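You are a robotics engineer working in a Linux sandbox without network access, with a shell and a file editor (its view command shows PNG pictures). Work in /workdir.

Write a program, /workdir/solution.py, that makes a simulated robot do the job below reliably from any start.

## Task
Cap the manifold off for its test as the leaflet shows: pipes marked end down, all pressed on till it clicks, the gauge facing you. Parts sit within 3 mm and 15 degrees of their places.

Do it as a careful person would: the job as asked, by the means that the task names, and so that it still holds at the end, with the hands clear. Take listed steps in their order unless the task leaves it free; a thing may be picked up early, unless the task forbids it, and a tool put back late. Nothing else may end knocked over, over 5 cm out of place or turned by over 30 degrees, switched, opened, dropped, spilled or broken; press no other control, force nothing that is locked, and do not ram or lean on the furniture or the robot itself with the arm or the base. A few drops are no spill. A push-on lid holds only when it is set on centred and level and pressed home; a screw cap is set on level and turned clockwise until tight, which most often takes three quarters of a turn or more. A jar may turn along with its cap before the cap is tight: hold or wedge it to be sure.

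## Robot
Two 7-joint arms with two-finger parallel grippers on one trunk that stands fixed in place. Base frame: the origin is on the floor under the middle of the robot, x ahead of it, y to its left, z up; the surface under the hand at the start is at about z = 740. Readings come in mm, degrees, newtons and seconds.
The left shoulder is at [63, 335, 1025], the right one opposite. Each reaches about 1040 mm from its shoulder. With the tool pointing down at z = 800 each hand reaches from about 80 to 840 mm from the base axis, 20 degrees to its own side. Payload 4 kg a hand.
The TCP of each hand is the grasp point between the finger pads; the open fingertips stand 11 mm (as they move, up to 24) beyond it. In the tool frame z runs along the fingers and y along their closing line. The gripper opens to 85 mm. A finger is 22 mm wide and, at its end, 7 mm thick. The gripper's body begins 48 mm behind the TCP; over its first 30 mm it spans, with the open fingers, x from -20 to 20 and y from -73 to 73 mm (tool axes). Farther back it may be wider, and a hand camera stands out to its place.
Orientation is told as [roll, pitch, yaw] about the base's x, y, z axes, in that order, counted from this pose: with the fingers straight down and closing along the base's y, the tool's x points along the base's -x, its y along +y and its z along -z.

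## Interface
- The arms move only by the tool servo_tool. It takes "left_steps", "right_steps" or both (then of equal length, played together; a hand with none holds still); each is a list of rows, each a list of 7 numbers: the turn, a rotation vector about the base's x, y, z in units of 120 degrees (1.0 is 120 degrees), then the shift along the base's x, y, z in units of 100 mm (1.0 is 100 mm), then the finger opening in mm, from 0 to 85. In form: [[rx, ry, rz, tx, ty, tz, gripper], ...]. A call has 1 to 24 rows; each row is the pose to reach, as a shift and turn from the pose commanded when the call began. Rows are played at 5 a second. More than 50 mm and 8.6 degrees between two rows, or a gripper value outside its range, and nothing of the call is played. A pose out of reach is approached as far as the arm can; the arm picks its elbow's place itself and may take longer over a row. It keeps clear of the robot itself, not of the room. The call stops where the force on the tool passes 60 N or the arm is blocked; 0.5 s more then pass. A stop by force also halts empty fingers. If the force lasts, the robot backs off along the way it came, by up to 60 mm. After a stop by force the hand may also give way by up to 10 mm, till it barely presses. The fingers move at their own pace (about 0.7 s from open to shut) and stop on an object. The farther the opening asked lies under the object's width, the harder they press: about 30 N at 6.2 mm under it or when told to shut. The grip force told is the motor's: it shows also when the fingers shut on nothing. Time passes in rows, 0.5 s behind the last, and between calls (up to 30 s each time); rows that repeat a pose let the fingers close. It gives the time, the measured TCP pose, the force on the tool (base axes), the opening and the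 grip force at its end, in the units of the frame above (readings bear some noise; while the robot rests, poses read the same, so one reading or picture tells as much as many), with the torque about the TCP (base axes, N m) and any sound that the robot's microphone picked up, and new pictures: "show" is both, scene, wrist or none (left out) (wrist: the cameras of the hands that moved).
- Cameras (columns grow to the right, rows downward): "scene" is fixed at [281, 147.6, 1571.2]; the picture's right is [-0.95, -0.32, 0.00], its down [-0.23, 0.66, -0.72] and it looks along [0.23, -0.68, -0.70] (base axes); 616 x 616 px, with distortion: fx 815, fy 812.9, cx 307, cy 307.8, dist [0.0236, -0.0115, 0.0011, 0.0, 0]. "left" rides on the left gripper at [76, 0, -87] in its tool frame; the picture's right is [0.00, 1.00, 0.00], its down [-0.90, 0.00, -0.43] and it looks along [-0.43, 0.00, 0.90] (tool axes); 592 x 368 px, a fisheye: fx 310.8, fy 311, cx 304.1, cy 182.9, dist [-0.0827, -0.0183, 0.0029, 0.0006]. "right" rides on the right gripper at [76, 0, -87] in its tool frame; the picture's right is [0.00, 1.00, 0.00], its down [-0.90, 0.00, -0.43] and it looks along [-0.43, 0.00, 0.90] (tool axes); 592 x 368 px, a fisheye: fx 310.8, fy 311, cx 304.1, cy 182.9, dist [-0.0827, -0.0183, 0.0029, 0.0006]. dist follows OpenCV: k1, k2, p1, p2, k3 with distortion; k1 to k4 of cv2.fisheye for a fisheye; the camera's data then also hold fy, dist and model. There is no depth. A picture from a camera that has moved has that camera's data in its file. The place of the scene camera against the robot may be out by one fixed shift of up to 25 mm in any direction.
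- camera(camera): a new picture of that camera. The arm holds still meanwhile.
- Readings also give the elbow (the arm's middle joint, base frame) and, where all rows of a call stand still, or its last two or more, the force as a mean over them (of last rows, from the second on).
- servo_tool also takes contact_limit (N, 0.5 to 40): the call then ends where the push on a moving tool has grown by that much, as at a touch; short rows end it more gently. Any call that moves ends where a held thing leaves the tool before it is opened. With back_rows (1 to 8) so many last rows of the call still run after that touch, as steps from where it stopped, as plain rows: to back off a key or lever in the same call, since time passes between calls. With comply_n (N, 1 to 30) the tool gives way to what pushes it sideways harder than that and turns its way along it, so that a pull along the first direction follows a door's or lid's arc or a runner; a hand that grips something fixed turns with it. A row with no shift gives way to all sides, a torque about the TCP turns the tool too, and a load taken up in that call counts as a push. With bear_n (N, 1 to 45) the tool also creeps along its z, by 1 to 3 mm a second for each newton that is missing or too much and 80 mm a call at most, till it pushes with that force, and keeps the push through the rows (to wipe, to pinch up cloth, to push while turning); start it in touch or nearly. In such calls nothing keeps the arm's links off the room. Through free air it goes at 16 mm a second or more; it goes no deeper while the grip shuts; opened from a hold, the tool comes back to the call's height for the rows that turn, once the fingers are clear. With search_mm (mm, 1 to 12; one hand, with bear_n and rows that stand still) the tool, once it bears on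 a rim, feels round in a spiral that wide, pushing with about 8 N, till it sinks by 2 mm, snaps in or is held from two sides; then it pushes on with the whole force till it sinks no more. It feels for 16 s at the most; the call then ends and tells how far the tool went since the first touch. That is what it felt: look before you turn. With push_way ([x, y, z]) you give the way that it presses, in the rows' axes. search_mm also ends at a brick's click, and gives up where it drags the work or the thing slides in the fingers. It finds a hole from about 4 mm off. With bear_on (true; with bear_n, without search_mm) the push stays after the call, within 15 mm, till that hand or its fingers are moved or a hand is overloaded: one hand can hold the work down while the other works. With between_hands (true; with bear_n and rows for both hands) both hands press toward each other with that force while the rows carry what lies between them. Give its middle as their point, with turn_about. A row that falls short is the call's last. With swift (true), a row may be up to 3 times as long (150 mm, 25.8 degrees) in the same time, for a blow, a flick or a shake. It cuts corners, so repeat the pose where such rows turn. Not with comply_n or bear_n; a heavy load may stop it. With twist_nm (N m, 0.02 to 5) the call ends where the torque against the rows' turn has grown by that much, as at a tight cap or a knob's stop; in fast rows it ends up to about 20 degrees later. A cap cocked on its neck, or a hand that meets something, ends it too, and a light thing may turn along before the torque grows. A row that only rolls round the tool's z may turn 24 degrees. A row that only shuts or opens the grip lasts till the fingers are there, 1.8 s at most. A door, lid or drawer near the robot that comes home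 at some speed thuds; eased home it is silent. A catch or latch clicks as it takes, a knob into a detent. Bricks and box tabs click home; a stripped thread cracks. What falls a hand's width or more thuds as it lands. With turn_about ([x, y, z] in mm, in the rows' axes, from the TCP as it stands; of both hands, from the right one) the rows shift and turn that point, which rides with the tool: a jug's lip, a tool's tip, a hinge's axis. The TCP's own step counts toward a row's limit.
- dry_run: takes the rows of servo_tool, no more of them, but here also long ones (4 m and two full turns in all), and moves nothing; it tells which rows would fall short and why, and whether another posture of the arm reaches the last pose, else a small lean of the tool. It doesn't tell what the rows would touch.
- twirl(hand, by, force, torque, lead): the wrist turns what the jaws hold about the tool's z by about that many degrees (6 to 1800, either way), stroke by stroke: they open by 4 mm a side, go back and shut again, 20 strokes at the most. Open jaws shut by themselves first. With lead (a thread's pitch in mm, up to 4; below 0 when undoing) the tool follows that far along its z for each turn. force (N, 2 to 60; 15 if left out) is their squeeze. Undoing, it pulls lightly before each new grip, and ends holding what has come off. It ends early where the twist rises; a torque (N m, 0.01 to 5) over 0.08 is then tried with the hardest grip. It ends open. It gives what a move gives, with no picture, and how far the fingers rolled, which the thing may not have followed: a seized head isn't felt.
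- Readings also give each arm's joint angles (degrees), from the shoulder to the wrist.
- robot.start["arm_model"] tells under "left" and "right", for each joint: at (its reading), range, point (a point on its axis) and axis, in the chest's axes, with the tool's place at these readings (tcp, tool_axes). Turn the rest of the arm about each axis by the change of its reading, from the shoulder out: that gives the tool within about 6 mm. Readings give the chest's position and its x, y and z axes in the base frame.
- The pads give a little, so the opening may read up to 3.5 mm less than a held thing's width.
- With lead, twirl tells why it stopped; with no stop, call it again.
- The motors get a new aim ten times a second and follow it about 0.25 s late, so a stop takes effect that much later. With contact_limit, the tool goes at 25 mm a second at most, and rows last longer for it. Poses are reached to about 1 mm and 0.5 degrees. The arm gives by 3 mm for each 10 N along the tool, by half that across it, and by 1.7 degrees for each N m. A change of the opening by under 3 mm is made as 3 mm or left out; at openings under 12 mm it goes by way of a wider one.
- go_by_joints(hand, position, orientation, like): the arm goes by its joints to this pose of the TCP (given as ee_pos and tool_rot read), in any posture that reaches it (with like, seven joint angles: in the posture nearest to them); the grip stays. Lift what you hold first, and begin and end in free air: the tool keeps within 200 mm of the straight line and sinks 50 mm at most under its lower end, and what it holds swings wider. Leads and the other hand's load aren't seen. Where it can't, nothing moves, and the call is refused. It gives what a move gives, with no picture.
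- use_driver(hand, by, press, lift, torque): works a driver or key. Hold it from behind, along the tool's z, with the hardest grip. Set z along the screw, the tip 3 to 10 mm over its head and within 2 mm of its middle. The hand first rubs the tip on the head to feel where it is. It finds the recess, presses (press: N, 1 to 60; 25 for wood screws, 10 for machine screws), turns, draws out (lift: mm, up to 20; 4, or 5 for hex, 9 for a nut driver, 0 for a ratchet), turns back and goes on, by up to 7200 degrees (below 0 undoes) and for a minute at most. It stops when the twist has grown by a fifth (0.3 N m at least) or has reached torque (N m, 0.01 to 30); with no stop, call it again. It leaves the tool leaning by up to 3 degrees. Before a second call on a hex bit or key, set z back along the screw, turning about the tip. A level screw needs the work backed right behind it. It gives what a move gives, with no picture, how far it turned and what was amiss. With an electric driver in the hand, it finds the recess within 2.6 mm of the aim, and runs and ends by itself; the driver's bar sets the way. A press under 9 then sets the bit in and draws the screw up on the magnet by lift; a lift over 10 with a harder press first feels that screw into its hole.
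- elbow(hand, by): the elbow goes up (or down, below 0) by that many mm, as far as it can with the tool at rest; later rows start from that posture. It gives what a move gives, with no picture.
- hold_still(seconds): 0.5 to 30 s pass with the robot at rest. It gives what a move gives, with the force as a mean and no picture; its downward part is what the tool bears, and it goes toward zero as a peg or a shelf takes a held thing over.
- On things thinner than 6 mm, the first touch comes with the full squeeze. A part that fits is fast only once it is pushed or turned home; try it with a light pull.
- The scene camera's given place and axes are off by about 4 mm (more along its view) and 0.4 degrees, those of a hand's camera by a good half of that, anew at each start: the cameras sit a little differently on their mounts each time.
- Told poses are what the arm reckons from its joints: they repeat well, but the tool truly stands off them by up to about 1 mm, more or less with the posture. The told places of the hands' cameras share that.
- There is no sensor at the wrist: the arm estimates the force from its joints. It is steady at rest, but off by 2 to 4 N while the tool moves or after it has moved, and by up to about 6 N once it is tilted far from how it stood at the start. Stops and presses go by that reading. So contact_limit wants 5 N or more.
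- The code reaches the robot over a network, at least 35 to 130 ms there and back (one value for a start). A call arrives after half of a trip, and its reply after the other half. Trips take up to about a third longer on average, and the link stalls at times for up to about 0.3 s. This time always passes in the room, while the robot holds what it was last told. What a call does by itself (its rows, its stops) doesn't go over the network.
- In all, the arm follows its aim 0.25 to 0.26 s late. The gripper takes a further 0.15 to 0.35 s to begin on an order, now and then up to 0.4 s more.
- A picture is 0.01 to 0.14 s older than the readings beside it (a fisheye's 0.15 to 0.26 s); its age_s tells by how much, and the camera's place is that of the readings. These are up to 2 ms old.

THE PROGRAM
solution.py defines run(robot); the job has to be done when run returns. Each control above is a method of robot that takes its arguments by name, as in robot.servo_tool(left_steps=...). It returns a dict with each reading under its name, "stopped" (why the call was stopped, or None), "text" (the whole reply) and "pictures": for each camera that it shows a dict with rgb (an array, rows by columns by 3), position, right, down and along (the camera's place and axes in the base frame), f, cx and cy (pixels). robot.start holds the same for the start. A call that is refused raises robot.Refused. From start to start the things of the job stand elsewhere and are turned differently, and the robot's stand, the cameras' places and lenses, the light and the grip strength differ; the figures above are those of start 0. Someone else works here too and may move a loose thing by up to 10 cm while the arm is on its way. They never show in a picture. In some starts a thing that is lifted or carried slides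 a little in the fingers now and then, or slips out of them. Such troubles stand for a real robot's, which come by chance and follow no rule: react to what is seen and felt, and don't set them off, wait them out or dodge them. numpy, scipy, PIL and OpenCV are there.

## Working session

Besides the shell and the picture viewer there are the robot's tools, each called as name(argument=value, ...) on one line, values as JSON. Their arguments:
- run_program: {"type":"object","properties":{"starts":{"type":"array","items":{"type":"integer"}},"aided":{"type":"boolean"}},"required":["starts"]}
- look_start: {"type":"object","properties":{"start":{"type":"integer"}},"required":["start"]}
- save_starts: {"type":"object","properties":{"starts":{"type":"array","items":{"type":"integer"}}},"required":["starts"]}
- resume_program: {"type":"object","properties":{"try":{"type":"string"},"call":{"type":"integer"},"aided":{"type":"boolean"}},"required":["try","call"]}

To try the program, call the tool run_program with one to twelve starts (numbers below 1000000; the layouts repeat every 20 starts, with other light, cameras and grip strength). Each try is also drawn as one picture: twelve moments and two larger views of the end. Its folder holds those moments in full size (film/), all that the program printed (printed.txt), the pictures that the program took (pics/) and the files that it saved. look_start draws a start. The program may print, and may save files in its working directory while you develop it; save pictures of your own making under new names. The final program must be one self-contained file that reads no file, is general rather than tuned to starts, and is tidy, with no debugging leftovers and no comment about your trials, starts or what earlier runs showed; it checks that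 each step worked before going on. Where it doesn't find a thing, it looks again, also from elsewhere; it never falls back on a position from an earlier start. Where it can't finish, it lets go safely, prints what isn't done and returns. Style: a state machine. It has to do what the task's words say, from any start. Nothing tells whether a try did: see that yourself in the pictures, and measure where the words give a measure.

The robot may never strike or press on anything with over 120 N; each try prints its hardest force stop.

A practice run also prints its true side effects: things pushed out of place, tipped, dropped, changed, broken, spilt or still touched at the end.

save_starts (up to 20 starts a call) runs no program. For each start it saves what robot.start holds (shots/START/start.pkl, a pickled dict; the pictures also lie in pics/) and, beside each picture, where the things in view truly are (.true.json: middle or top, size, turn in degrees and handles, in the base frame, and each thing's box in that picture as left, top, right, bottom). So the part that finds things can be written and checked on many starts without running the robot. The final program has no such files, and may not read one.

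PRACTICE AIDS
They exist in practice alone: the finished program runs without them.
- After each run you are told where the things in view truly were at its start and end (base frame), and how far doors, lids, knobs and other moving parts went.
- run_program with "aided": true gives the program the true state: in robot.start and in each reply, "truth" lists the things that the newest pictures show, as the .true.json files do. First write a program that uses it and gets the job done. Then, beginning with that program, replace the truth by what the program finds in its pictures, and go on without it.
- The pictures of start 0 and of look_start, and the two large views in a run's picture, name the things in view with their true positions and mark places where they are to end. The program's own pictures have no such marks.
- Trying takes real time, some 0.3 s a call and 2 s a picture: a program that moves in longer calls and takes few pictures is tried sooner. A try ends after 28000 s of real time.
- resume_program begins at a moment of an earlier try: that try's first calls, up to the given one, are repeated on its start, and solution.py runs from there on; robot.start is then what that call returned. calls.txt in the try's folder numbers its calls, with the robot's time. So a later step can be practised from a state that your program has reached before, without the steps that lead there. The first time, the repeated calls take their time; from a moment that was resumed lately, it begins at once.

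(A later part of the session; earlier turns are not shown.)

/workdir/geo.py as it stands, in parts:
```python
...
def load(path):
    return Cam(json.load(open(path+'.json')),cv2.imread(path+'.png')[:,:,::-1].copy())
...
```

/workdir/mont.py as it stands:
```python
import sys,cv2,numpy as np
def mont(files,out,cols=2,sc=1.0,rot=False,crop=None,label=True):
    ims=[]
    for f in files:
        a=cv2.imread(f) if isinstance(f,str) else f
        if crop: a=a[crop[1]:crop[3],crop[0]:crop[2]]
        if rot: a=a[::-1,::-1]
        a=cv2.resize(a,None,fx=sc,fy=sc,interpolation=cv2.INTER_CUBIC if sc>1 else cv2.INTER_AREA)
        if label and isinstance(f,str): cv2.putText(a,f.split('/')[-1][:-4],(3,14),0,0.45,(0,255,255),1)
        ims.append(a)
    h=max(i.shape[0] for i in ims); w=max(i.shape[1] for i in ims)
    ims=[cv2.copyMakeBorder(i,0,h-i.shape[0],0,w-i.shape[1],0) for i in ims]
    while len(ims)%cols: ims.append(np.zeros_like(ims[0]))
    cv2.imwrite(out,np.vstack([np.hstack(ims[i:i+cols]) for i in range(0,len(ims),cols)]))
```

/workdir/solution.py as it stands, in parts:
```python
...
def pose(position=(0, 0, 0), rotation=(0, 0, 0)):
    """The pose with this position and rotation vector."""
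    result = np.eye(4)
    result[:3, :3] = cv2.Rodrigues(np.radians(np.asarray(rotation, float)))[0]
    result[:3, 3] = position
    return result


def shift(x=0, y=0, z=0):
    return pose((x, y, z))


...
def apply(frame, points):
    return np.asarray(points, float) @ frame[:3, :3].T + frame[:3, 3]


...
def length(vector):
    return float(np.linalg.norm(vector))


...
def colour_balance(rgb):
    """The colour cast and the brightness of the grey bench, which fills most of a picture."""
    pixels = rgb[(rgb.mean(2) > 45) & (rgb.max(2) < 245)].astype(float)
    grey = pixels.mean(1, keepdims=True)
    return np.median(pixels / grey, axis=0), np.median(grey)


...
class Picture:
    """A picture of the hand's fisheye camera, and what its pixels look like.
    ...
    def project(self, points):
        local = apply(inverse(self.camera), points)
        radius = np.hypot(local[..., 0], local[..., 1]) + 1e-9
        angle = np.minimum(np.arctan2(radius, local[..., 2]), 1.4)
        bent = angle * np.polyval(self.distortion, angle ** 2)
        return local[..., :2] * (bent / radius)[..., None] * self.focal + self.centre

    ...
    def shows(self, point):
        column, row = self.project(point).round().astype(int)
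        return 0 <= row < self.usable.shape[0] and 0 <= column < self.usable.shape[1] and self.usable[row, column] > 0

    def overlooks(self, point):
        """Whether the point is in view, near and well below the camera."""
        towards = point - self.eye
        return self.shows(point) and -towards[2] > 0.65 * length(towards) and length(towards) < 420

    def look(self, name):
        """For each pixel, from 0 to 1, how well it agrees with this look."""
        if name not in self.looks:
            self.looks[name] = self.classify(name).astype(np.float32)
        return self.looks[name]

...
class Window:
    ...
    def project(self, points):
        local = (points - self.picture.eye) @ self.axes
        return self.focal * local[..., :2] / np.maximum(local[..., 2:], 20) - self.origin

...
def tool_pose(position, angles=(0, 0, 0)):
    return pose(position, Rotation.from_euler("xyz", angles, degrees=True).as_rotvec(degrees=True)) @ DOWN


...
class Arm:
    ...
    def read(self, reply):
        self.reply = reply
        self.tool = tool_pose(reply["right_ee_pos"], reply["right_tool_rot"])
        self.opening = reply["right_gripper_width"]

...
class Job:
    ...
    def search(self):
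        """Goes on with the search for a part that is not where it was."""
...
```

View /workdir/v/a2.png

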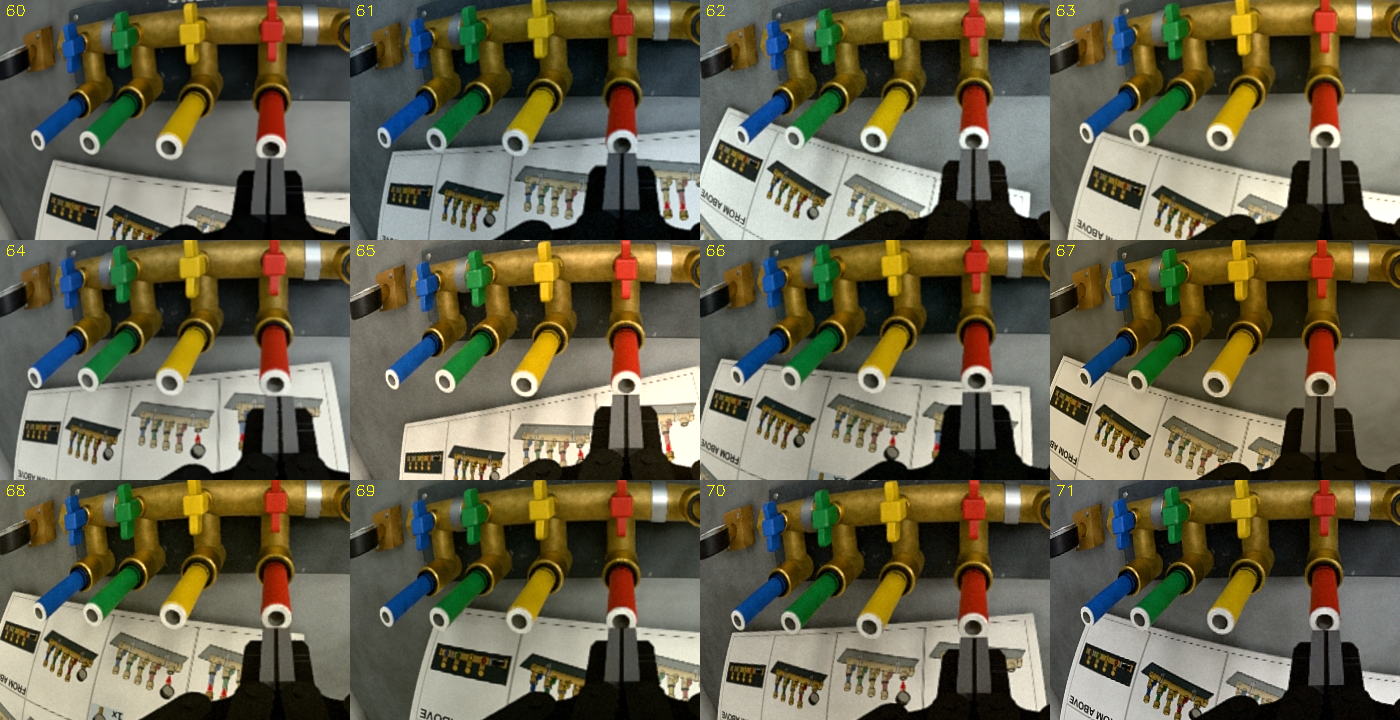

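View /workdir/v/a3.png

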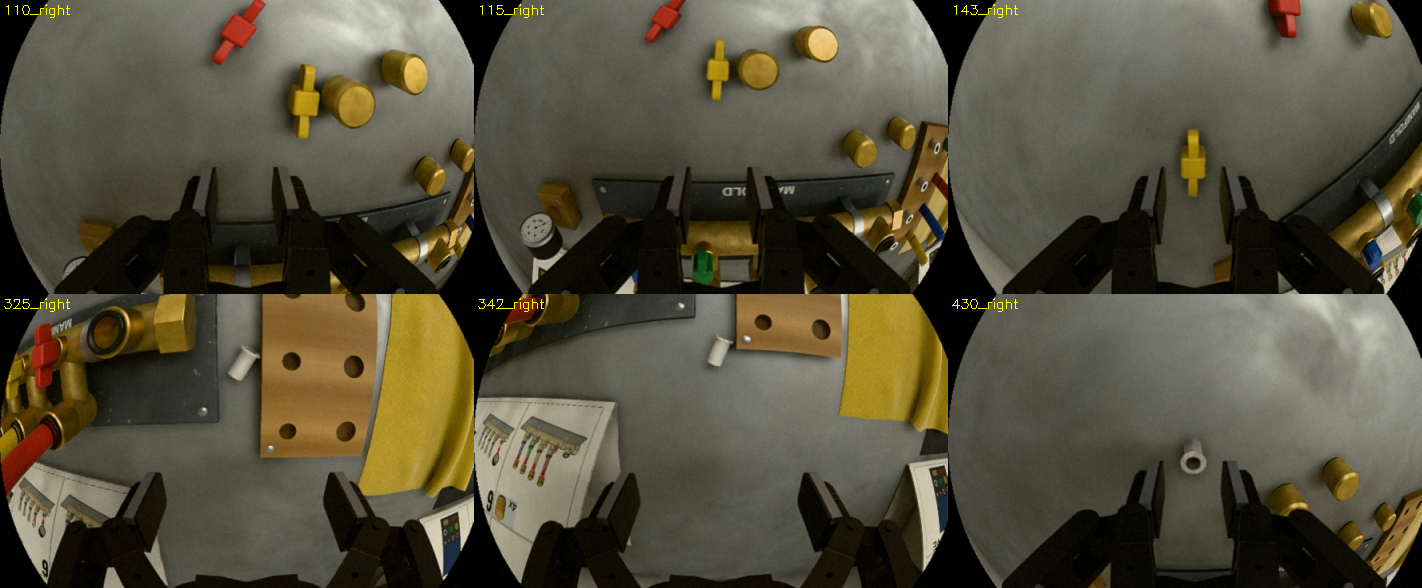

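```bash
cd /workdir; md5sum solution.py
```

```text
93f4cc1bf2f658782922de4b26f4d01f  solution.py
```

run_program(starts=[72,73,74,75,76,77,78,79])

```text
start 72: the program ran to its end; ended at 589 s after 325 calls; force stops 0; side effects: none; picture: runs/026_start72/film.png
truly, at the start (base frame, mm): white pipe liner middle [507.0, -334.0, 757.0], turned 90.0 degrees; white pipe liner middle [559.0, -334.0, 757.0], turned 93.0 degrees; white pipe liner middle [611.0, -334.0, 757.0], turned 90.0 degrees; white pipe liner middle [663.0, -334.0, 757.0], turned 90.0 degrees; red valve handle middle [407.0, -647.0, 750.0], turned -109.0 degrees; red pipe tail middle [559.0, -286.0, 789.0], turned 90.0 degrees; push-fit stop end middle [429.0, -502.0, 754.0], turned 59.0 degrees; yellow valve handle middle [453.0, -603.0, 750.0], turned -94.0 degrees; yellow pipe tail middle [663.0, -286.0, 789.0], turned 90.0 degrees; push-fit stop end middle [515.0, -399.0, 754.0], turned 100.0 degrees; green valve handle middle [475.0, -803.0, 750.0], turned -65.0 degrees; green pipe tail middle [507.0, -286.0, 789.0], turned 90.0 degrees; push-fit stop end middle [505.0, -471.0, 754.0], turned 110.0 degrees; blue valve handle middle [425.0, -562.0, 750.0], turned -78.0 degrees; blue pipe tail middle [611.0, -286.0, 789.0], turned 90.0 degrees; push-fit stop end middle [507.0, -546.0, 754.0], turned 65.0 degrees
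truly, at the end (base frame, mm): white pipe liner middle [633.0, -543.0, 871.0], turned 87.0 degrees; white pipe liner middle [633.0, -598.0, 871.0], turned 89.0 degrees; white pipe liner middle [634.0, -653.0, 871.0], turned 89.0 degrees; white pipe liner middle [633.0, -487.0, 871.0], turned 90.0 degrees; red valve handle middle [583.0, -488.0, 812.0], turned -90.0 degrees; red pipe tail middle [633.0, -488.0, 839.0], turned 91.0 degrees; push-fit stop end middle [633.0, -487.0, 874.0], turned 59.0 degrees; yellow valve handle middle [583.0, -543.0, 812.0], turned -90.0 degrees; yellow pipe tail middle [633.0, -543.0, 839.0], turned 90.0 degrees; push-fit stop end middle [634.0, -543.0, 874.0], turned 98.0 degrees; green valve handle middle [583.0, -598.0, 812.0], turned -89.0 degrees; green pipe tail middle [633.0, -598.0, 839.0], turned 90.0 degrees; push-fit stop end middle [634.0, -598.0, 874.0], turned 111.0 degrees; blue valve handle middle [583.0, -653.0, 812.0], turned -90.0 degrees; blue pipe tail middle [633.0, -653.0, 839.0], turned 90.0 degrees; push-fit stop end middle [633.0, -653.0, 874.0], turned 64.0 degrees
The manifold is capped off.

start 73: the program ran to its end; ended at 1096 s after 554 calls; force stops 0; side effects: none; picture: runs/026_start73/film.png
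truly, at the start (base frame, mm): white pipe liner middle [507.0, -334.0, 757.0], turned 90.0 degrees; white pipe liner middle [559.0, -335.0, 757.0], turned 78.0 degrees; white pipe liner middle [611.0, -334.0, 757.0], turned 90.0 degrees; white pipe liner middle [663.0, -334.0, 757.0], turned 90.0 degrees; red valve handle middle [426.0, -695.0, 750.0], turned -96.0 degrees; red pipe tail middle [559.0, -286.0, 789.0], turned 90.0 degrees; push-fit stop end middle [463.0, -369.0, 754.0], turned 115.0 degrees; yellow valve handle middle [504.0, -612.0, 750.0], turned -133.0 degrees; yellow pipe tail middle [663.0, -286.0, 789.0], turned 90.0 degrees; push-fit stop end middle [422.0, -532.0, 754.0], turned 68.0 degrees; green valve handle middle [410.0, -658.0, 750.0], turned -82.0 degrees; green pipe tail middle [507.0, -286.0, 789.0], turned 90.0 degrees; push-fit stop end middle [490.0, -480.0, 754.0], turned 115.0 degrees; blue valve handle middle [406.0, -578.0, 750.0], turned -99.0 degrees; blue pipe tail middle [611.0, -286.0, 789.0], turned 90.0 degrees; push-fit stop end middle [474.0, -559.0, 754.0], turned 104.0 degrees
truly, at the end (base frame, mm): white pipe liner middle [633.0, -543.0, 871.0], turned 91.0 degrees; white pipe liner middle [633.0, -653.0, 871.0], turned 78.0 degrees; white pipe liner middle [633.0, -598.0, 871.0], turned 86.0 degrees; white pipe liner middle [633.0, -488.0, 871.0], turned 89.0 degrees; red valve handle middle [583.0, -488.0, 812.0], turned -90.0 degrees; red pipe tail middle [633.0, -488.0, 839.0], turned 91.0 degrees; push-fit stop end middle [633.0, -488.0, 873.0], turned 117.0 degrees; yellow valve handle middle [583.0, -543.0, 812.0], turned -90.0 degrees; yellow pipe tail middle [633.0, -543.0, 839.0], turned 90.0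 degrees; push-fit stop end middle [633.0, -543.0, 873.0], turned 68.0 degrees; green valve handle middle [583.0, -598.0, 812.0], turned -90.0 degrees; green pipe tail middle [633.0, -598.0, 839.0], turned 90.0 degrees; push-fit stop end middle [633.0, -598.0, 873.0], turned 173.0 degrees; blue valve handle middle [583.0, -653.0, 812.0], turned -90.0 degrees; blue pipe tail middle [633.0, -653.0, 839.0], turned 90.0 degrees; push-fit stop end middle [633.0, -653.0, 873.0], turned 104.0 degrees
carry: The part has left the fingers. 
The manifold is capped off.

start 74: the program ran to its end; ended at 694 s after 363 calls; force stops 0; side effects: none; picture: runs/026_start74/film.png
truly, at the start (base frame, mm): white pipe liner middle [507.0, -334.0, 757.0], turned 90.0 degrees; white pipe liner middle [559.0, -334.0, 757.0], turned 90.0 degrees; white pipe liner middle [611.0, -334.0, 757.0], turned 90.0 degrees; white pipe liner middle [663.0, -334.0, 757.0], turned 90.0 degrees; red valve handle middle [428.0, -704.0, 750.0], turned -135.0 degrees; red pipe tail middle [559.0, -286.0, 789.0], turned 90.0 degrees; push-fit stop end middle [399.0, -502.0, 754.0], turned 75.0 degrees; yellow valve handle middle [427.0, -575.0, 750.0], turned -75.0 degrees; yellow pipe tail middle [663.0, -286.0, 789.0], turned 90.0 degrees; push-fit stop end middle [466.0, -435.0, 754.0], turned 101.0 degrees; green valve handle middle [432.0, -761.0, 750.0], turned -78.0 degrees; green pipe tail middle [507.0, -286.0, 789.0], turned 90.0 degrees; push-fit stop end middle [496.0, -510.0, 754.0], turned 66.0 degrees; blue valve handle middle [502.0, -655.0, 750.0], turned -85.0 degrees; blue pipe tail middle [611.0, -286.0, 789.0], turned 90.0 degrees; push-fit stop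 end middle [508.0, -564.0, 754.0], turned 110.0 degrees
truly, at the end (base frame, mm): white pipe liner middle [633.0, -543.0, 871.0], turned 91.0 degrees; white pipe liner middle [633.0, -653.0, 871.0], turned 92.0 degrees; red valve handle middle [583.0, -488.0, 812.0], turned -90.0 degrees; red pipe tail middle [633.0, -488.0, 839.0], turned 90.0 degrees; push-fit stop end middle [633.0, -488.0, 873.0], turned 72.0 degrees; yellow valve handle middle [583.0, -543.0, 812.0], turned -90.0 degrees; yellow pipe tail middle [633.0, -543.0, 839.0], turned 90.0 degrees; push-fit stop end middle [633.0, -543.0, 874.0], turned 97.0 degrees; green valve handle middle [583.0, -598.0, 812.0], turned -90.0 degrees; green pipe tail middle [633.0, -598.0, 839.0], turned -50.0 degrees; push-fit stop end middle [633.0, -598.0, 874.0], turned 65.0 degrees; blue valve handle middle [583.0, -653.0, 812.0], turned -90.0 degrees; blue pipe tail middle [633.0, -653.0, 839.0], turned 90.0 degrees; push-fit stop end middle [633.0, -653.0, 873.0], turned 111.0 degrees; pressure gauge middle [583.0, -432.0, 838.0], turned -91.0 degrees; manifold leaflet middle [816.0, -493.0, 873.0], turned -99.0 degrees
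carry: The part has left the fingers. 
The manifold is capped off.

start 75: the program ran to its end; ended at 1067 s after 542 calls; force stops 0; side effects: none; picture: runs/026_start75/film.png
truly, at the start (base frame, mm): white pipe liner middle [507.0, -334.0, 757.0], turned 90.0 degrees; white pipe liner middle [559.0, -334.0, 757.0], turned 90.0 degrees; white pipe liner middle [611.0, -334.0, 757.0], turned 90.0 degrees; white pipe liner middle [663.0, -334.0, 757.0], turned 90.0 degrees; red valve handle middle [420.0, -622.0, 750.0], turned -123.0 degrees; red pipe tail middle [559.0, -286.0, 789.0], turned 90.0 degrees; push-fit stop end middle [483.0, -400.0, 754.0], turned 100.0 degrees; yellow valve handle middle [488.0, -613.0, 750.0], turned -120.0 degrees; yellow pipe tail middle [663.0, -286.0, 789.0], turned 90.0 degrees; push-fit stop end middle [455.0, -448.0, 754.0], turned 75.0 degrees; green valve handle middle [520.0, -799.0, 750.0], turned -106.0 degrees; green pipe tail middle [507.0, -286.0, 789.0], turned 90.0 degrees; push-fit stop end middle [440.0, -538.0, 754.0], turned 75.0 degrees; blue valve handle middle [489.0, -687.0, 750.0], turned -70.0 degrees; blue pipe tail middle [611.0, -286.0, 789.0], turned 90.0 degrees; push-fit stop end middle [504.0, -500.0, 754.0], turned 105.0 degrees
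truly, at the end (base frame, mm): white pipe liner middle [633.0, -543.0, 871.0], turned 90.0 degrees; white pipe liner middle [634.0, -653.0, 871.0], turned 90.0 degrees; white pipe liner middle [633.0, -598.0, 871.0], turned 92.0 degrees; white pipe liner middle [633.0, -488.0, 871.0], turned 89.0 degrees; red valve handle middle [583.0, -488.0, 812.0], turned -90.0 degrees; red pipe tail middle [633.0, -488.0, 839.0], turned 90.0 degrees; push-fit stop end middle [483.0, -400.0, 754.0], turned 100.0 degrees; yellow valve handle middle [583.0, -543.0, 812.0], turned -90.0 degrees; yellow pipe tail middle [633.0, -543.0, 839.0], turned 90.0 degrees; push-fit stop end middle [455.0, -448.0, 754.0], turned 75.0 degrees; green valve handle middle [583.0, -598.0, 812.0], turned -90.0 degrees; green pipe tail middle [633.0, -598.0, 839.0], turned 90.0 degrees; push-fit stop end middle [440.0, -538.0, 754.0], turned 75.0 degrees; blue valve handle middle [583.0, -653.0, 812.0], turned -90.0 degrees; blue pipe tail middle [633.0, -653.0, 839.0], turned 90.0 degrees; push-fit stop end middle [-197.0, -618.0, 13.0], turned -176.0 degrees
carry: The part has left the fingers. 
Not done: stop end, stop end, stop end, stop end, gauge

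start 76: the program ran to its end; ended at 656 s after 357 calls; force stops 0; side effects: none; picture: runs/026_start76/film.png
truly, at the start (base frame, mm): white pipe liner middle [507.0, -334.0, 757.0], turned 90.0 degrees; white pipe liner middle [559.0, -334.0, 757.0], turned 90.0 degrees; white pipe liner middle [611.0, -334.0, 757.0], turned 90.0 degrees; white pipe liner middle [663.0, -334.0, 757.0], turned 90.0 degrees; red valve handle middle [441.0, -715.0, 750.0], turned -105.0 degrees; red pipe tail middle [559.0, -286.0, 789.0], turned 90.0 degrees; push-fit stop end middle [495.0, -384.0, 754.0], turned 82.0 degrees; yellow valve handle middle [480.0, -577.0, 750.0], turned -114.0 degrees; yellow pipe tail middle [663.0, -286.0, 789.0], turned 90.0 degrees; push-fit stop end middle [422.0, -556.0, 754.0], turned 85.0 degrees; green valve handle middle [564.0, -833.0, 750.0], turned -113.0 degrees; green pipe tail middle [507.0, -286.0, 789.0], turned 90.0 degrees; push-fit stop end middle [436.0, -493.0, 754.0], turned 61.0 degrees; blue valve handle middle [505.0, -731.0, 750.0], turned -61.0 degrees; blue pipe tail middle [611.0, -286.0, 789.0], turned 90.0 degrees; push-fit stop end middle [494.0, -528.0, 754.0], turned 93.0 degrees
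truly, at the end (base frame, mm): white pipe liner middle [633.0, -543.0, 871.0], turned 92.0 degrees; white pipe liner middle [633.0, -653.0, 871.0], turned 89.0 degrees; white pipe liner middle [633.0, -598.0, 871.0], turned 94.0 degrees; white pipe liner middle [633.0, -488.0, 871.0], turned 89.0 degrees; red valve handle middle [583.0, -488.0, 812.0], turned -90.0 degrees; red pipe tail middle [633.0, -488.0, 839.0], turned 91.0 degrees; push-fit stop end middle [633.0, -488.0, 873.0], turned 36.0 degrees; yellow valve handle middle [583.0, -543.0, 812.0], turned -90.0 degrees; yellow pipe tail middle [633.0, -543.0, 839.0], turned 90.0 degrees; push-fit stop end middle [633.0, -543.0, 873.0], turned 87.0 degrees; green valve handle middle [583.0, -598.0, 812.0], turned 90.0 degrees; green pipe tail middle [633.0, -598.0, 839.0], turned 90.0 degrees; push-fit stop end middle [633.0, -598.0, 873.0], turned 61.0 degrees; blue valve handle middle [583.0, -653.0, 812.0], turned -90.0 degrees; blue pipe tail middle [633.0, -653.0, 839.0], turned 90.0 degrees; push-fit stop end middle [633.0, -653.0, 873.0], turned 90.0 degrees
The manifold is capped off.

start 77: the program ran to its end; ended at 575 s after 320 calls; force stops 0; side effects: none; picture: runs/026_start77/film.png
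truly, at the start (base frame, mm): white pipe liner middle [507.0, -334.0, 757.0], turned 90.0 degrees; white pipe liner middle [559.0, -334.0, 757.0], turned 90.0 degrees; white pipe liner middle [611.0, -334.0, 757.0], turned 90.0 degrees; white pipe liner middle [663.0, -334.0, 757.0], turned 90.0 degrees; red valve handle middle [507.0, -726.0, 750.0], turned -106.0 degrees; red pipe tail middle [559.0, -286.0, 789.0], turned 90.0 degrees; push-fit stop end middle [447.0, -462.0, 754.0], turned 75.0 degrees; yellow valve handle middle [489.0, -603.0, 750.0], turned -102.0 degrees; yellow pipe tail middle [663.0, -286.0, 789.0], turned 90.0 degrees; push-fit stop end middle [497.0, -395.0, 754.0], turned 101.0 degrees; green valve handle middle [425.0, -744.0, 750.0], turned -53.0 degrees; green pipe tail middle [507.0, -286.0, 789.0], turned 90.0 degrees; push-fit stop end middle [494.0, -442.0, 754.0], turned 80.0 degrees; blue valve handle middle [457.0, -662.0, 750.0], turned -108.0 degrees; blue pipe tail middle [611.0, -286.0, 789.0], turned 90.0 degrees; push-fit stop end middle [474.0, -545.0, 754.0], turned 86.0 degrees
truly, at the end (base frame, mm): white pipe liner middle [633.0, -543.0, 871.0], turned 89.0 degrees; white pipe liner middle [633.0, -653.0, 871.0], turned 89.0 degrees; red valve handle middle [583.0, -488.0, 812.0], turned -90.0 degrees; red pipe tail middle [633.0, -488.0, 839.0], turned 90.0 degrees; push-fit stop end middle [633.0, -543.0, 873.0], turned 75.0 degrees; yellow valve handle middle [583.0, -543.0, 812.0], turned -90.0 degrees; yellow pipe tail middle [633.0, -543.0, 839.0], turned 90.0 degrees; push-fit stop end middle [633.0, -488.0, 874.0], turned 100.0 degrees; green valve handle middle [583.0, -598.0, 812.0], turned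 -92.0 degrees; green pipe tail middle [633.0, -598.0, 839.0], turned 90.0 degrees; push-fit stop end middle [633.0, -598.0, 873.0], turned 82.0 degrees; blue valve handle middle [583.0, -653.0, 812.0], turned -90.0 degrees; blue pipe tail middle [633.0, -653.0, 839.0], turned 90.0 degrees; push-fit stop end middle [633.0, -653.0, 873.0], turned 87.0 degrees; pressure gauge middle [583.0, -432.0, 838.0], turned -90.0 degrees; manifold leaflet middle [829.0, -615.0, 873.0], turned -86.0 degrees
The manifold is capped off.

start 78: the program ran to its end; ended at 583 s after 325 calls; force stops 0; side effects: none; picture: runs/026_start78/film.png
truly, at the start (base frame, mm): white pipe liner middle [507.0, -334.0, 757.0], turned 90.0 degrees; white pipe liner middle [559.0, -334.0, 757.0], turned 90.0 degrees; white pipe liner middle [611.0, -334.0, 757.0], turned 90.0 degrees; white pipe liner middle [663.0, -334.0, 757.0], turned 90.0 degrees; red valve handle middle [387.0, -606.0, 750.0], turned -98.0 degrees; red pipe tail middle [559.0, -286.0, 789.0], turned 90.0 degrees; push-fit stop end middle [461.0, -377.0, 754.0], turned 107.0 degrees; yellow valve handle middle [500.0, -605.0, 750.0], turned -110.0 degrees; yellow pipe tail middle [663.0, -286.0, 789.0], turned 90.0 degrees; push-fit stop end middle [500.0, -436.0, 754.0], turned 124.0 degrees; green valve handle middle [429.0, -657.0, 750.0], turned -88.0 degrees; green pipe tail middle [507.0, -286.0, 789.0], turned 90.0 degrees; push-fit stop end middle [443.0, -535.0, 754.0], turned 119.0 degrees; blue valve handle middle [499.0, -684.0, 750.0], turned -90.0 degrees; blue pipe tail middle [611.0, -286.0, 789.0], turned 90.0 degrees; push-fit stop end middle [495.0, -542.0, 754.0],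 turned 87.0 degrees
truly, at the end (base frame, mm): white pipe liner middle [633.0, -543.0, 871.0], turned 90.0 degrees; white pipe liner middle [633.0, -653.0, 871.0], turned 92.0 degrees; red valve handle middle [583.0, -488.0, 812.0], turned -90.0 degrees; red pipe tail middle [633.0, -488.0, 839.0], turned 90.0 degrees; push-fit stop end middle [633.0, -488.0, 873.0], turned 105.0 degrees; yellow valve handle middle [583.0, -543.0, 812.0], turned -90.0 degrees; yellow pipe tail middle [633.0, -543.0, 839.0], turned 90.0 degrees; push-fit stop end middle [633.0, -598.0, 873.0], turned 116.0 degrees; green valve handle middle [583.0, -598.0, 812.0], turned -90.0 degrees; green pipe tail middle [633.0, -598.0, 839.0], turned 90.0 degrees; push-fit stop end middle [633.0, -543.0, 873.0], turned 118.0 degrees; blue valve handle middle [583.0, -653.0, 812.0], turned -90.0 degrees; blue pipe tail middle [633.0, -653.0, 839.0], turned 90.0 degrees; push-fit stop end middle [633.0, -653.0, 873.0], turned 90.0 degrees; pressure gauge middle [583.0, -432.0, 838.0], turned -90.0 degrees; brown abrasive block middle [495.0, 55.0, 755.0], turned -90.0 degrees
The manifold is capped off.

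start 79: the program ran to its end; ended at 745 s after 380 calls; force stops 0; side effects: none; picture: runs/026_start79/film.png
truly, at the start (base frame, mm): white pipe liner middle [507.0, -334.0, 757.0], turned 90.0 degrees; white pipe liner middle [559.0, -334.0, 757.0], turned 90.0 degrees; white pipe liner middle [611.0, -334.0, 757.0], turned 90.0 degrees; white pipe liner middle [663.0, -334.0, 757.0], turned 90.0 degrees; red valve handle middle [485.0, -711.0, 750.0], turned -123.0 degrees; red pipe tail middle [559.0, -286.0, 789.0], turned 90.0 degrees; push-fit stop end middle [419.0, -424.0, 754.0], turned 82.0 degrees; yellow valve handle middle [473.0, -624.0, 750.0], turned -79.0 degrees; yellow pipe tail middle [663.0, -286.0, 789.0], turned 90.0 degrees; push-fit stop end middle [421.0, -537.0, 754.0], turned 77.0 degrees; green valve handle middle [480.0, -811.0, 750.0], turned -112.0 degrees; green pipe tail middle [507.0, -286.0, 789.0], turned 90.0 degrees; push-fit stop end middle [502.0, -480.0, 754.0], turned 117.0 degrees; blue valve handle middle [401.0, -588.0, 750.0], turned -105.0 degrees; blue pipe tail middle [611.0, -286.0, 789.0], turned 90.0 degrees; push-fit stop end middle [470.0, -539.0, 754.0], turned 115.0 degrees
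truly, at the end (base frame, mm): white pipe liner middle [633.0, -543.0, 871.0], turned 90.0 degrees; white pipe liner middle [633.0, -653.0, 871.0], turned 89.0 degrees; white pipe liner middle [633.0, -598.0, 871.0], turned 92.0 degrees; white pipe liner middle [633.0, -488.0, 871.0], turned 90.0 degrees; red valve handle middle [583.0, -488.0, 812.0], turned -90.0 degrees; red pipe tail middle [633.0, -488.0, 839.0], turned 90.0 degrees; push-fit stop end middle [633.0, -488.0, 874.0], turned 84.0 degrees; yellow valve handle middle [583.0, -543.0, 812.0], turned -90.0 degrees; yellow pipe tail middle [633.0, -543.0, 839.0], turned 90.0 degrees; push-fit stop end middle [633.0, -543.0, 874.0], turned 77.0 degrees; green valve handle middle [583.0, -598.0, 812.0], turned -90.0 degrees; green pipe tail middle [633.0, -598.0, 839.0], turned 90.0 degrees; push-fit stop end middle [633.0, -653.0, 874.0], turned -144.0 degrees; blue valve handle middle [583.0, -653.0, 812.0], turned -90.0 degrees; blue pipe tail middle [633.0, -653.0, 839.0], turned 90.0 degrees; push-fit stop end middle [633.0, -598.0, 874.0], turned 117.0 degrees
carry: The part has left the fingers. 
The manifold is capped off.
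```

```bash
cd /workdir; rm -f v/a2.png; python3 - <<'E'
import glob,json,cv2,numpy as np
from mont import mont
def pics(s):
    return sorted(glob.glob(f'runs/026_start{s}/pics/*_right.json'),key=lambda f:int(f.split('/')[-1].split('_')[0]))
for s,n in ((75,14),(73,70),(79,14),(76,16)):
    P=[(f.split('/')[-1][:-11],[round(v) for v in json.load(open(f))['position']]) for f in pics(s)]
    k=next(i for i,(a,p) in enumerate(P) if i>14 and abs(p[1]+488)<8 and abs(p[0]-557)<8 and p[2]>1010)
    print(s,' '.join(f'{a}:{p}'.replace(' ','') for a,p in P[k+1:k+1+n]))
ims=[]
for s in (72,73,75,76,79):
    a=cv2.imread(f'runs/026_start{s}/film.png')[600:1000,120:520].copy()
    f=sorted(glob.glob(f'runs/026_start{s}/film/*.png'))[-1]
    a=cv2.imread(f)[:,120:520].copy(); cv2.putText(a,str(s),(5,15),0,.5,(0,255,255),1); ims.append(a)
mont(ims,'v/a2.png',3)
E
```

```text
75 293:[480,-501,952] 295:[428,-500,892] 300:[511,-596,1006] 304:[562,-596,1013] 306:[468,-596,942] 309:[586,-713,1000] 311:[702,-594,1001] 314:[524,-544,1021] 316:[524,-684,1021] 318:[643,-540,1020] 321:[596,-653,1021] 323:[374,-544,1021] 325:[373,-684,1020] 328:[642,-544,1020]
73 266:[451,-558,925] 268:[398,-558,891] 272:[557,-652,1017] 284:[465,-479,951] 286:[414,-479,891] 290:[522,-569,1014] 295:[574,-568,1006] 297:[479,-568,942] 299:[597,-687,1000] 301:[715,-568,1001] 304:[524,-543,1022] 307:[507,-555,939] 309:[412,-555,926] 311:[531,-673,939] 313:[649,-555,939] 316:[455,-556,891] 321:[558,-598,1018] 337:[436,-634,924] 339:[341,-634,923] 341:[460,-753,924] 343:[579,-634,924] 347:[382,-633,891] 352:[559,-597,1017] 363:[607,-595,1062] 366:[516,-596,1062] 368:[636,-716,1063] 370:[756,-597,1062] 386:[436,-634,923] 388:[340,-634,923] 390:[460,-754,923] 392:[580,-634,924] 395:[380,-637,891] 401:[559,-597,1017] 412:[606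,-596,1062] 414:[515,-597,1062] 416:[635,-717,1062] 419:[754,-596,1062] 435:[432,-634,922] 438:[337,-634,923] 440:[457,-754,923] 442:[576,-635,923] 445:[376,-637,891] 449:[555,-597,1017] 464:[606,-596,1062] 466:[518,-599,1062] 468:[637,-720,1062] 470:[758,-600,1062] 473:[643,-591,954] 475:[570,-600,1004] 478:[685,-717,1004] 480:[584,-544,999] 495:[433,-634,923] 497:[338,-635,923] 499:[458,-754,924] 502:[578,-635,923] 523:[458,-755,923] 525:[578,-634,925] 528:[368,-554,925] 530:[381,-634,890] 535:[557,-597,1017] 554:[400,-532,927] 556:[347,-532,892] 561:[559,-543,1019] 574:[440,-369,926] 576:[388,-369,891] 582:[558,-488,1019] 595:[551,-757,960] 597:[509,-764,948] 601:[507,-432,983]
79 280:[478,-480,951] 282:[425,-480,892] 286:[450,-512,939] 290:[502,-512,951] 292:[407,-512,941] 294:[526,-631,941] 296:[645,-512,941] 313:[433,-634,924] 315:[338,-634,924] 317:[457,-753,925] 319:[576,-635,925] 336:[456,-753,925] 338:[575,-634,925] 342:[368,-554,924]
76 298:[470,-530,951] 300:[418,-530,893] 305:[556,-654,1019] 319:[413,-495,927] 321:[360,-495,892] 327:[556,-599,1019] 340:[397,-557,927] 343:[345,-557,892] 348:[558,-544,1018] 362:[472,-384,941] 364:[442,-438,891] 369:[558,-489,1019] 383:[551,-759,960] 385:[509,-766,949] 390:[506,-432,983]
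```

View /workdir/v/a2.png

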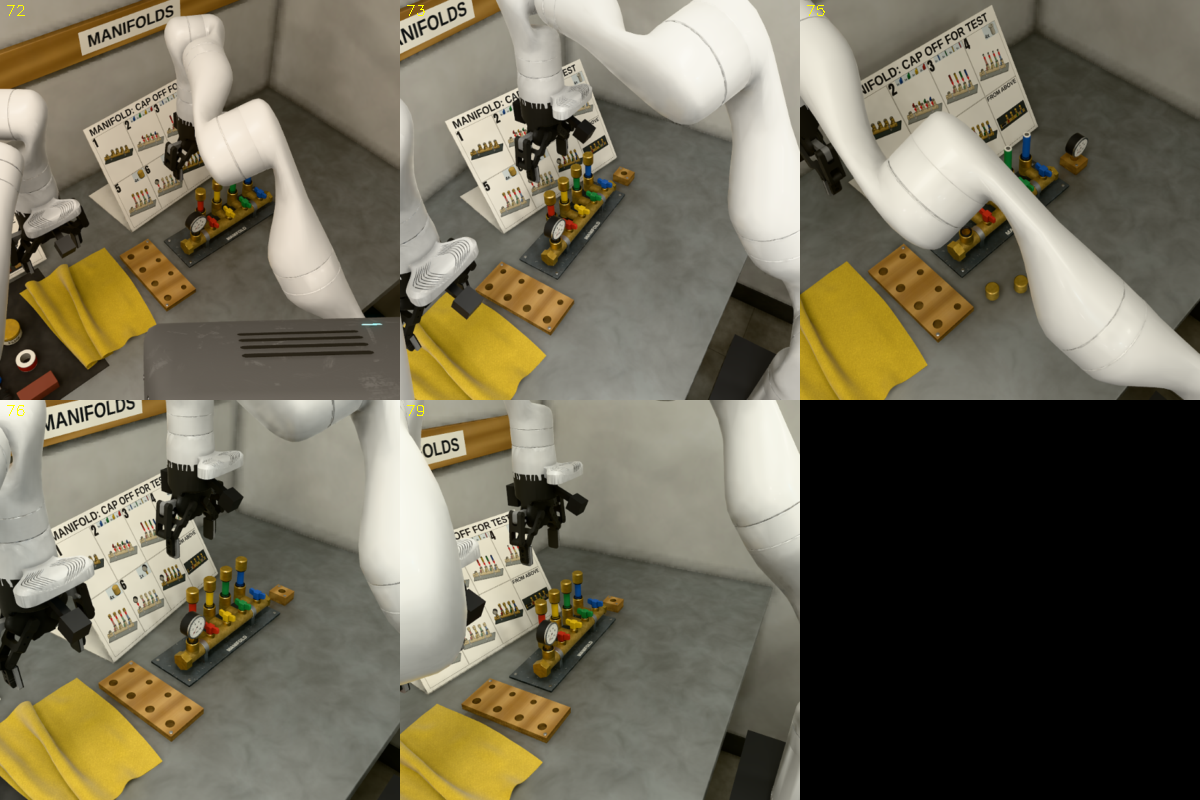

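```bash
cd /workdir && rm -f v/a2.png; python3 - <<'E'
import glob,json,cv2,numpy as np
from mont import mont
d='runs/026_start73/pics/'
ims=[]
for n in (307,309,311,313,316,321,337,341,347,363,366,368,473,480,495,530):
    a=cv2.imread(d+f'{n}_right.png')[90:330,160:460].copy(); cv2.putText(a,str(n),(5,15),0,.5,(0,255,255),1); ims.append(a)
mont(ims,'v/a2.png',4,label=False)
E
```

```text
(no output)
```

View /workdir/v/a2.png

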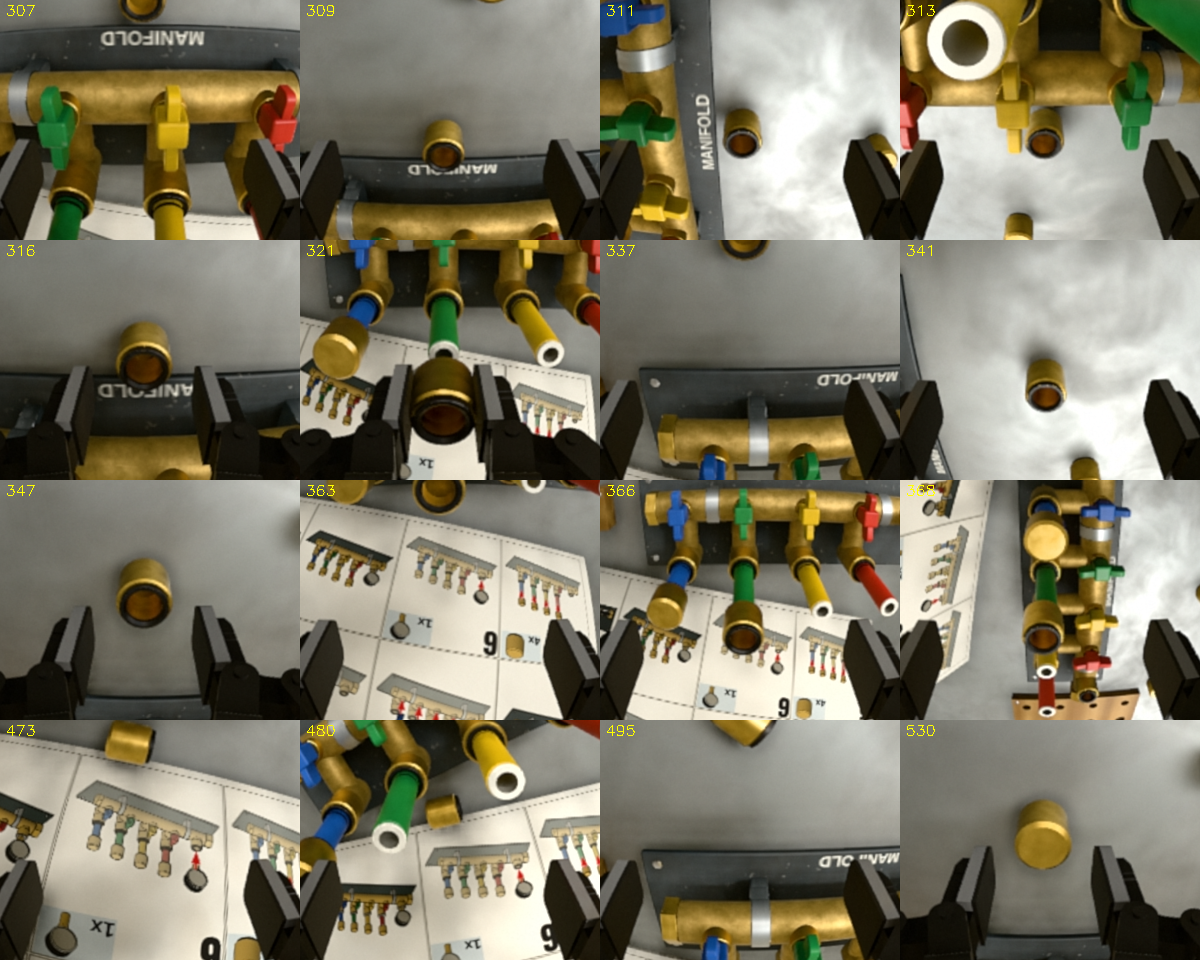

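```bash
cd /workdir; cat > t18.py <<'E'
import sys,pickle,numpy as np,re,os
from solution import *
def ring(p,frame,end,r):
    a=np.radians(np.arange(0,360,15)); pts=apply(frame,np.column_stack([r*np.cos(a),r*np.sin(a),0*a+end*14.5]))
    sp=p.project(pts).T[::-1]
    return np.median(map_coordinates(p.look('brass'),sp,order=1))
for run_ in sys.argv[1:]:
    if not os.path.exists(f'runs/{run_}/replies.pkl'): continue
    R=pickle.load(open(f'runs/{run_}/replies.pkl','rb'))
    m=re.search(r'mount \[(.*?)\] \[(.*?)\]',open(f'runs/{run_}/log.txt').read())
    if not m: continue
    mount=pose([*map(float,m[1].split(','))],[*map(float,m[2].split(','))])
    bal=colour_balance(R[0]['pictures']['right']['rgb'])
    for i,r in enumerate(R):
        if not(isinstance(r,dict) and r.get('pictures') and r.get('truth') and i>30): continue
        ends=[t for t in r['truth'] if 'stop end' in t['name'] and t.get('tilt') is not None and (t['tilt']<3 or t['tilt']>177)]
        if not any(t['tilt']>177 for t in ends) and i%7: continue
        p=Picture(r['pictures']['right'],tool_pose(r['right_ee_pos'],r['right_tool_rot']),r['right_gripper_width'],bal,mount)
        for t in ends:
            c=np.array(t['centre'],float); d=length(c-p.eye)
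            if d<230 and c[0]<545 and p.overlooks(c) and all(p.shows(c+(x,y,14)) for x in(-11,11) for y in(-11,11)):
                print(run_,i,'INV' if t['tilt']>90 else 'UP',round(d),*[round(float(ring(p,shift(*c),1,r_)),2) for r_ in (8.5,9.3,10)])
E
ls runs | grep -E "^0(19|20|23|24)_" | xargs -P 6 -n 1 python3 t18.py > v/ring.txt; grep -c UP v/ring.txt; grep -c INV v/ring.txt
python3 - <<'E'
import numpy as np
rows=[l.split() for l in open('/workdir/v/ring.txt')]
for k in ('UP','INV'):
    a=np.array([r[4:] for r in rows if r[2]==k],float); print(k,np.percentile(a,[0,1,5,25,50,75,95,99,100],axis=0).T.round(2))
print({r[0] for r in rows if r[2]=='INV'})
E
```

```text
276
44
UP [[0.   0.34 0.6  1.   1.   1.   1.   1.   1.  ]
 [0.   0.35 0.61 1.   1.   1.   1.   1.   1.  ]
 [0.02 0.43 0.66 1.   1.   1.   1.   1.   1.  ]]
INV [[0.02 0.04 0.08 0.18 0.25 0.44 0.53 0.77 0.83]
 [0.   0.   0.01 0.04 0.15 0.22 0.49 0.51 0.51]
 [0.   0.   0.   0.02 0.08 0.17 0.51 0.57 0.57]]
{'023_start136', '023_start127'}
```

```bash
cd /workdir && rm -f v/a2.png && cat > t19.py <<'E'
import sys,pickle,numpy as np,re,cv2
from solution import *
from mont import mont
rows=[l.split() for l in open('v/ring.txt')]
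up=sorted([r for r in rows if r[2]=='UP'],key=lambda r:float(r[5]))[:12]
inv=sorted([r for r in rows if r[2]=='INV'],key=lambda r:-float(r[5]))[:12]
ims=[];cache={}
for r_ in up+inv:
    run_,i=r_[0],int(r_[1])
    if run_ not in cache: cache[run_]=pickle.load(open(f'runs/{run_}/replies.pkl','rb'))
    R=cache[run_]; r=R[i]
    m=re.search(r'mount \[(.*?)\] \[(.*?)\]',open(f'runs/{run_}/log.txt').read())
    mount=pose([*map(float,m[1].split(','))],[*map(float,m[2].split(','))])
    p=Picture(r['pictures']['right'],tool_pose(r['right_ee_pos'],r['right_tool_rot']),r['right_gripper_width'],colour_balance(R[0]['pictures']['right']['rgb']),mount)
    t=min([t for t in r['truth'] if 'stop end' in t['name'] and 'centre' in t and (t['tilt']>90)==(r_[2]=='INV')],key=lambda t:abs(length(np.array(t['centre'])-p.eye)-float(r_[3])))
    u,v=p.project(np.array(t['centre'])+14.5*Z)
    a=cv2.getRectSubPix(r['pictures']['right']['rgb'][...,::-1].copy(),(70,70),(float(u),float(v))); a=cv2.resize(a,(140,140),interpolation=cv2.INTER_CUBIC)
    cv2.circle(a,(70,70),1,(0,0,255),-1); cv2.putText(a,f'{r_[2]} {r_[5]}',(2,12),0,.45,(0,255,255),1); ims.append(a)
mont(ims,'v/a2.png',6,label=False)
E
python3 t19.py
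```

```text
(no output)
```

View /workdir/v/a2.png

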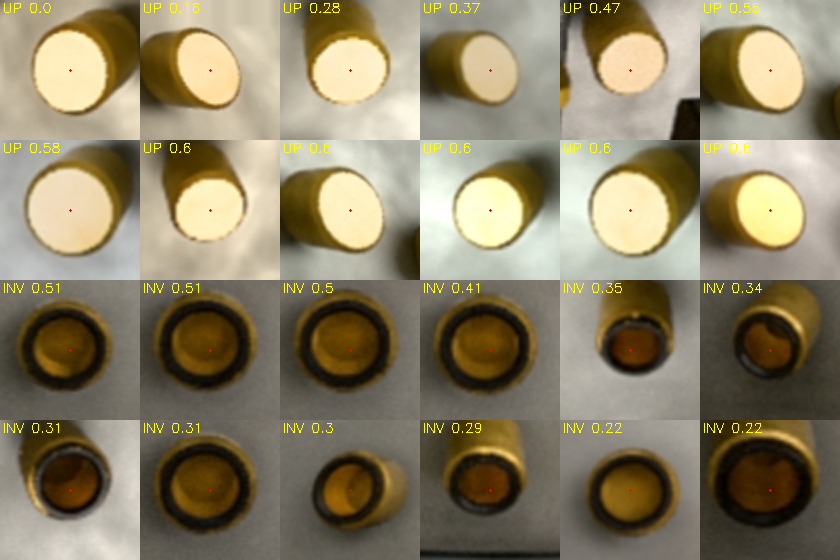

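```bash
cd /workdir && cat > t18.py <<'E'
import sys,pickle,numpy as np,re,os
from solution import *
def ring(p,frame,end):
    a=np.radians(np.arange(0,360,15))
    pts=apply(frame,[[(r*np.cos(x),r*np.sin(x),end*14.5) for x in a] for r in (0,3,8,9,10,12)])
    v=map_coordinates(p.rgb[...,0],p.project(pts).transpose(2,0,1)[::-1],order=1)
    low=np.median(v[2:5].min(0))
    return low/p.brightness, low/np.median(v[:2]), low/np.percentile(v,90)
for run_ in sys.argv[1:]:
    if not os.path.exists(f'runs/{run_}/replies.pkl'): continue
    R=pickle.load(open(f'runs/{run_}/replies.pkl','rb'))
    m=re.search(r'mount \[(.*?)\] \[(.*?)\]',open(f'runs/{run_}/log.txt').read())
    if not m: continue
    mount=pose([*map(float,m[1].split(','))],[*map(float,m[2].split(','))])
    bal=colour_balance(R[0]['pictures']['right']['rgb'])
    for i,r in enumerate(R):
        if not(isinstance(r,dict) and r.get('pictures') and r.get('truth') and i>30): continue
        ends=[t for t in r['truth'] if 'stop end' in t['name'] and t.get('tilt') is not None and (t['tilt']<3 or t['tilt']>177)]
        if not any(t['tilt']>177 for t in ends) and i%4: continue
        p=Picture(r['pictures']['right'],tool_pose(r['right_ee_pos'],r['right_tool_rot']),r['right_gripper_width'],bal,mount)
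        for t in ends:
            c=np.array(t['centre'],float); d=length(c-p.eye)
            if d<230 and c[0]<545 and p.overlooks(c) and all(p.shows(c+(x,y,14)) for x in(-11,11) for y in(-11,11)):
                print(run_,i,'INV' if t['tilt']>90 else 'UP',round(d),*[round(float(x),2) for x in ring(p,shift(*c),1)])
E
ls runs | grep -E "^0(19|20|23|24)_" | xargs -P 6 -n 1 python3 t18.py > v/ring.txt; grep -c UP v/ring.txt; grep -c INV v/ring.txt
python3 - <<'E'
import numpy as np
rows=[l.split() for l in open('/workdir/v/ring.txt')]
for k in ('UP','INV'):
    a=np.array([r[4:] for r in rows if r[2]==k],float); print(k,np.percentile(a,[0,1,5,25,50,75,95,99,100],axis=0).T.round(2))
E
grep -h -A1 "TRUTH" runs/0{19,20,23}_*/log.txt | grep -B1 "  at" | head -0; cat ev.py
```

```text
481
44
UP [[0.75 0.81 0.86 1.02 1.29 1.82 2.16 2.41 2.61]
 [0.85 0.89 0.93 0.96 0.97 0.99 1.   1.03 1.05]
 [0.71 0.79 0.86 0.91 0.93 0.95 0.99 1.   1.  ]]
INV [[0.1  0.1  0.11 0.16 0.2  0.26 0.36 0.47 0.48]
 [0.18 0.18 0.2  0.23 0.34 0.43 0.64 0.71 0.75]
 [0.17 0.17 0.18 0.21 0.25 0.32 0.41 0.43 0.43]]
# examine on recorded any-way locates: python3 ev.py kind run...
from rp import *
kind=sys.argv[1]; tiles=[]
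for run in sys.argv[2:]:
    Ws=pickle.load(open(f'runs/{run}/worlds.pkl','rb')); seen=[]
    for k in sorted(Ws):
        b,i=Ws[k]
        if b[3+i][0]!=kind or b[3+i][2] is None: continue
        p0=b[3+i][2][:3,3]
        if any(length(p0-s)<10 for s in seen): continue
        seen.append(p0)
        W,part,P,tr=case(run,k)
        if len(P)<2: continue
        kn=[o.position for o in W.others(part) if o.kind==part.kind]
        tr=[t for t in tr if not any(length(t[0]-q)<6 for q in kn)]
        t0=time.time(); f=W.examine(P,part,True); dt=time.time()-t0
        near=min(tr,key=lambda t:length((t[0]-(p0 if f is None else f[:3,3]))[:2])) if tr else None
        a=None if f is None else W.agreement(P,part,f)
        print(run[4:],k,p0.round(),'->',None if f is None else (f[:3,3].round(1),round(lean(f)),round(heading(f[:3,2])),np.round([a.seen,a.match,a.spill],2)),'truth',near and (near,round(length(near[0]-(p0 if f is None else f[:3,3])),1)),round(dt),flush=True)
        if f is not None:
            c=crops(W,part,P,f,size=120); cv2.putText(c,f'{run[9:]} {k}',(2,12),0,.45,(0,255,0)); tiles.append(c)
tiles+=[0*tiles[0]]*(-len(tiles)%3)
cv2.imwrite(f'v/ev_{sys.argv[2]}.png',np.vstack([np.hstack(tiles[i:i+3]) for i in range(0,len(tiles),3)]))grep: runs/020_*/log.txt: No such file or directory
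```

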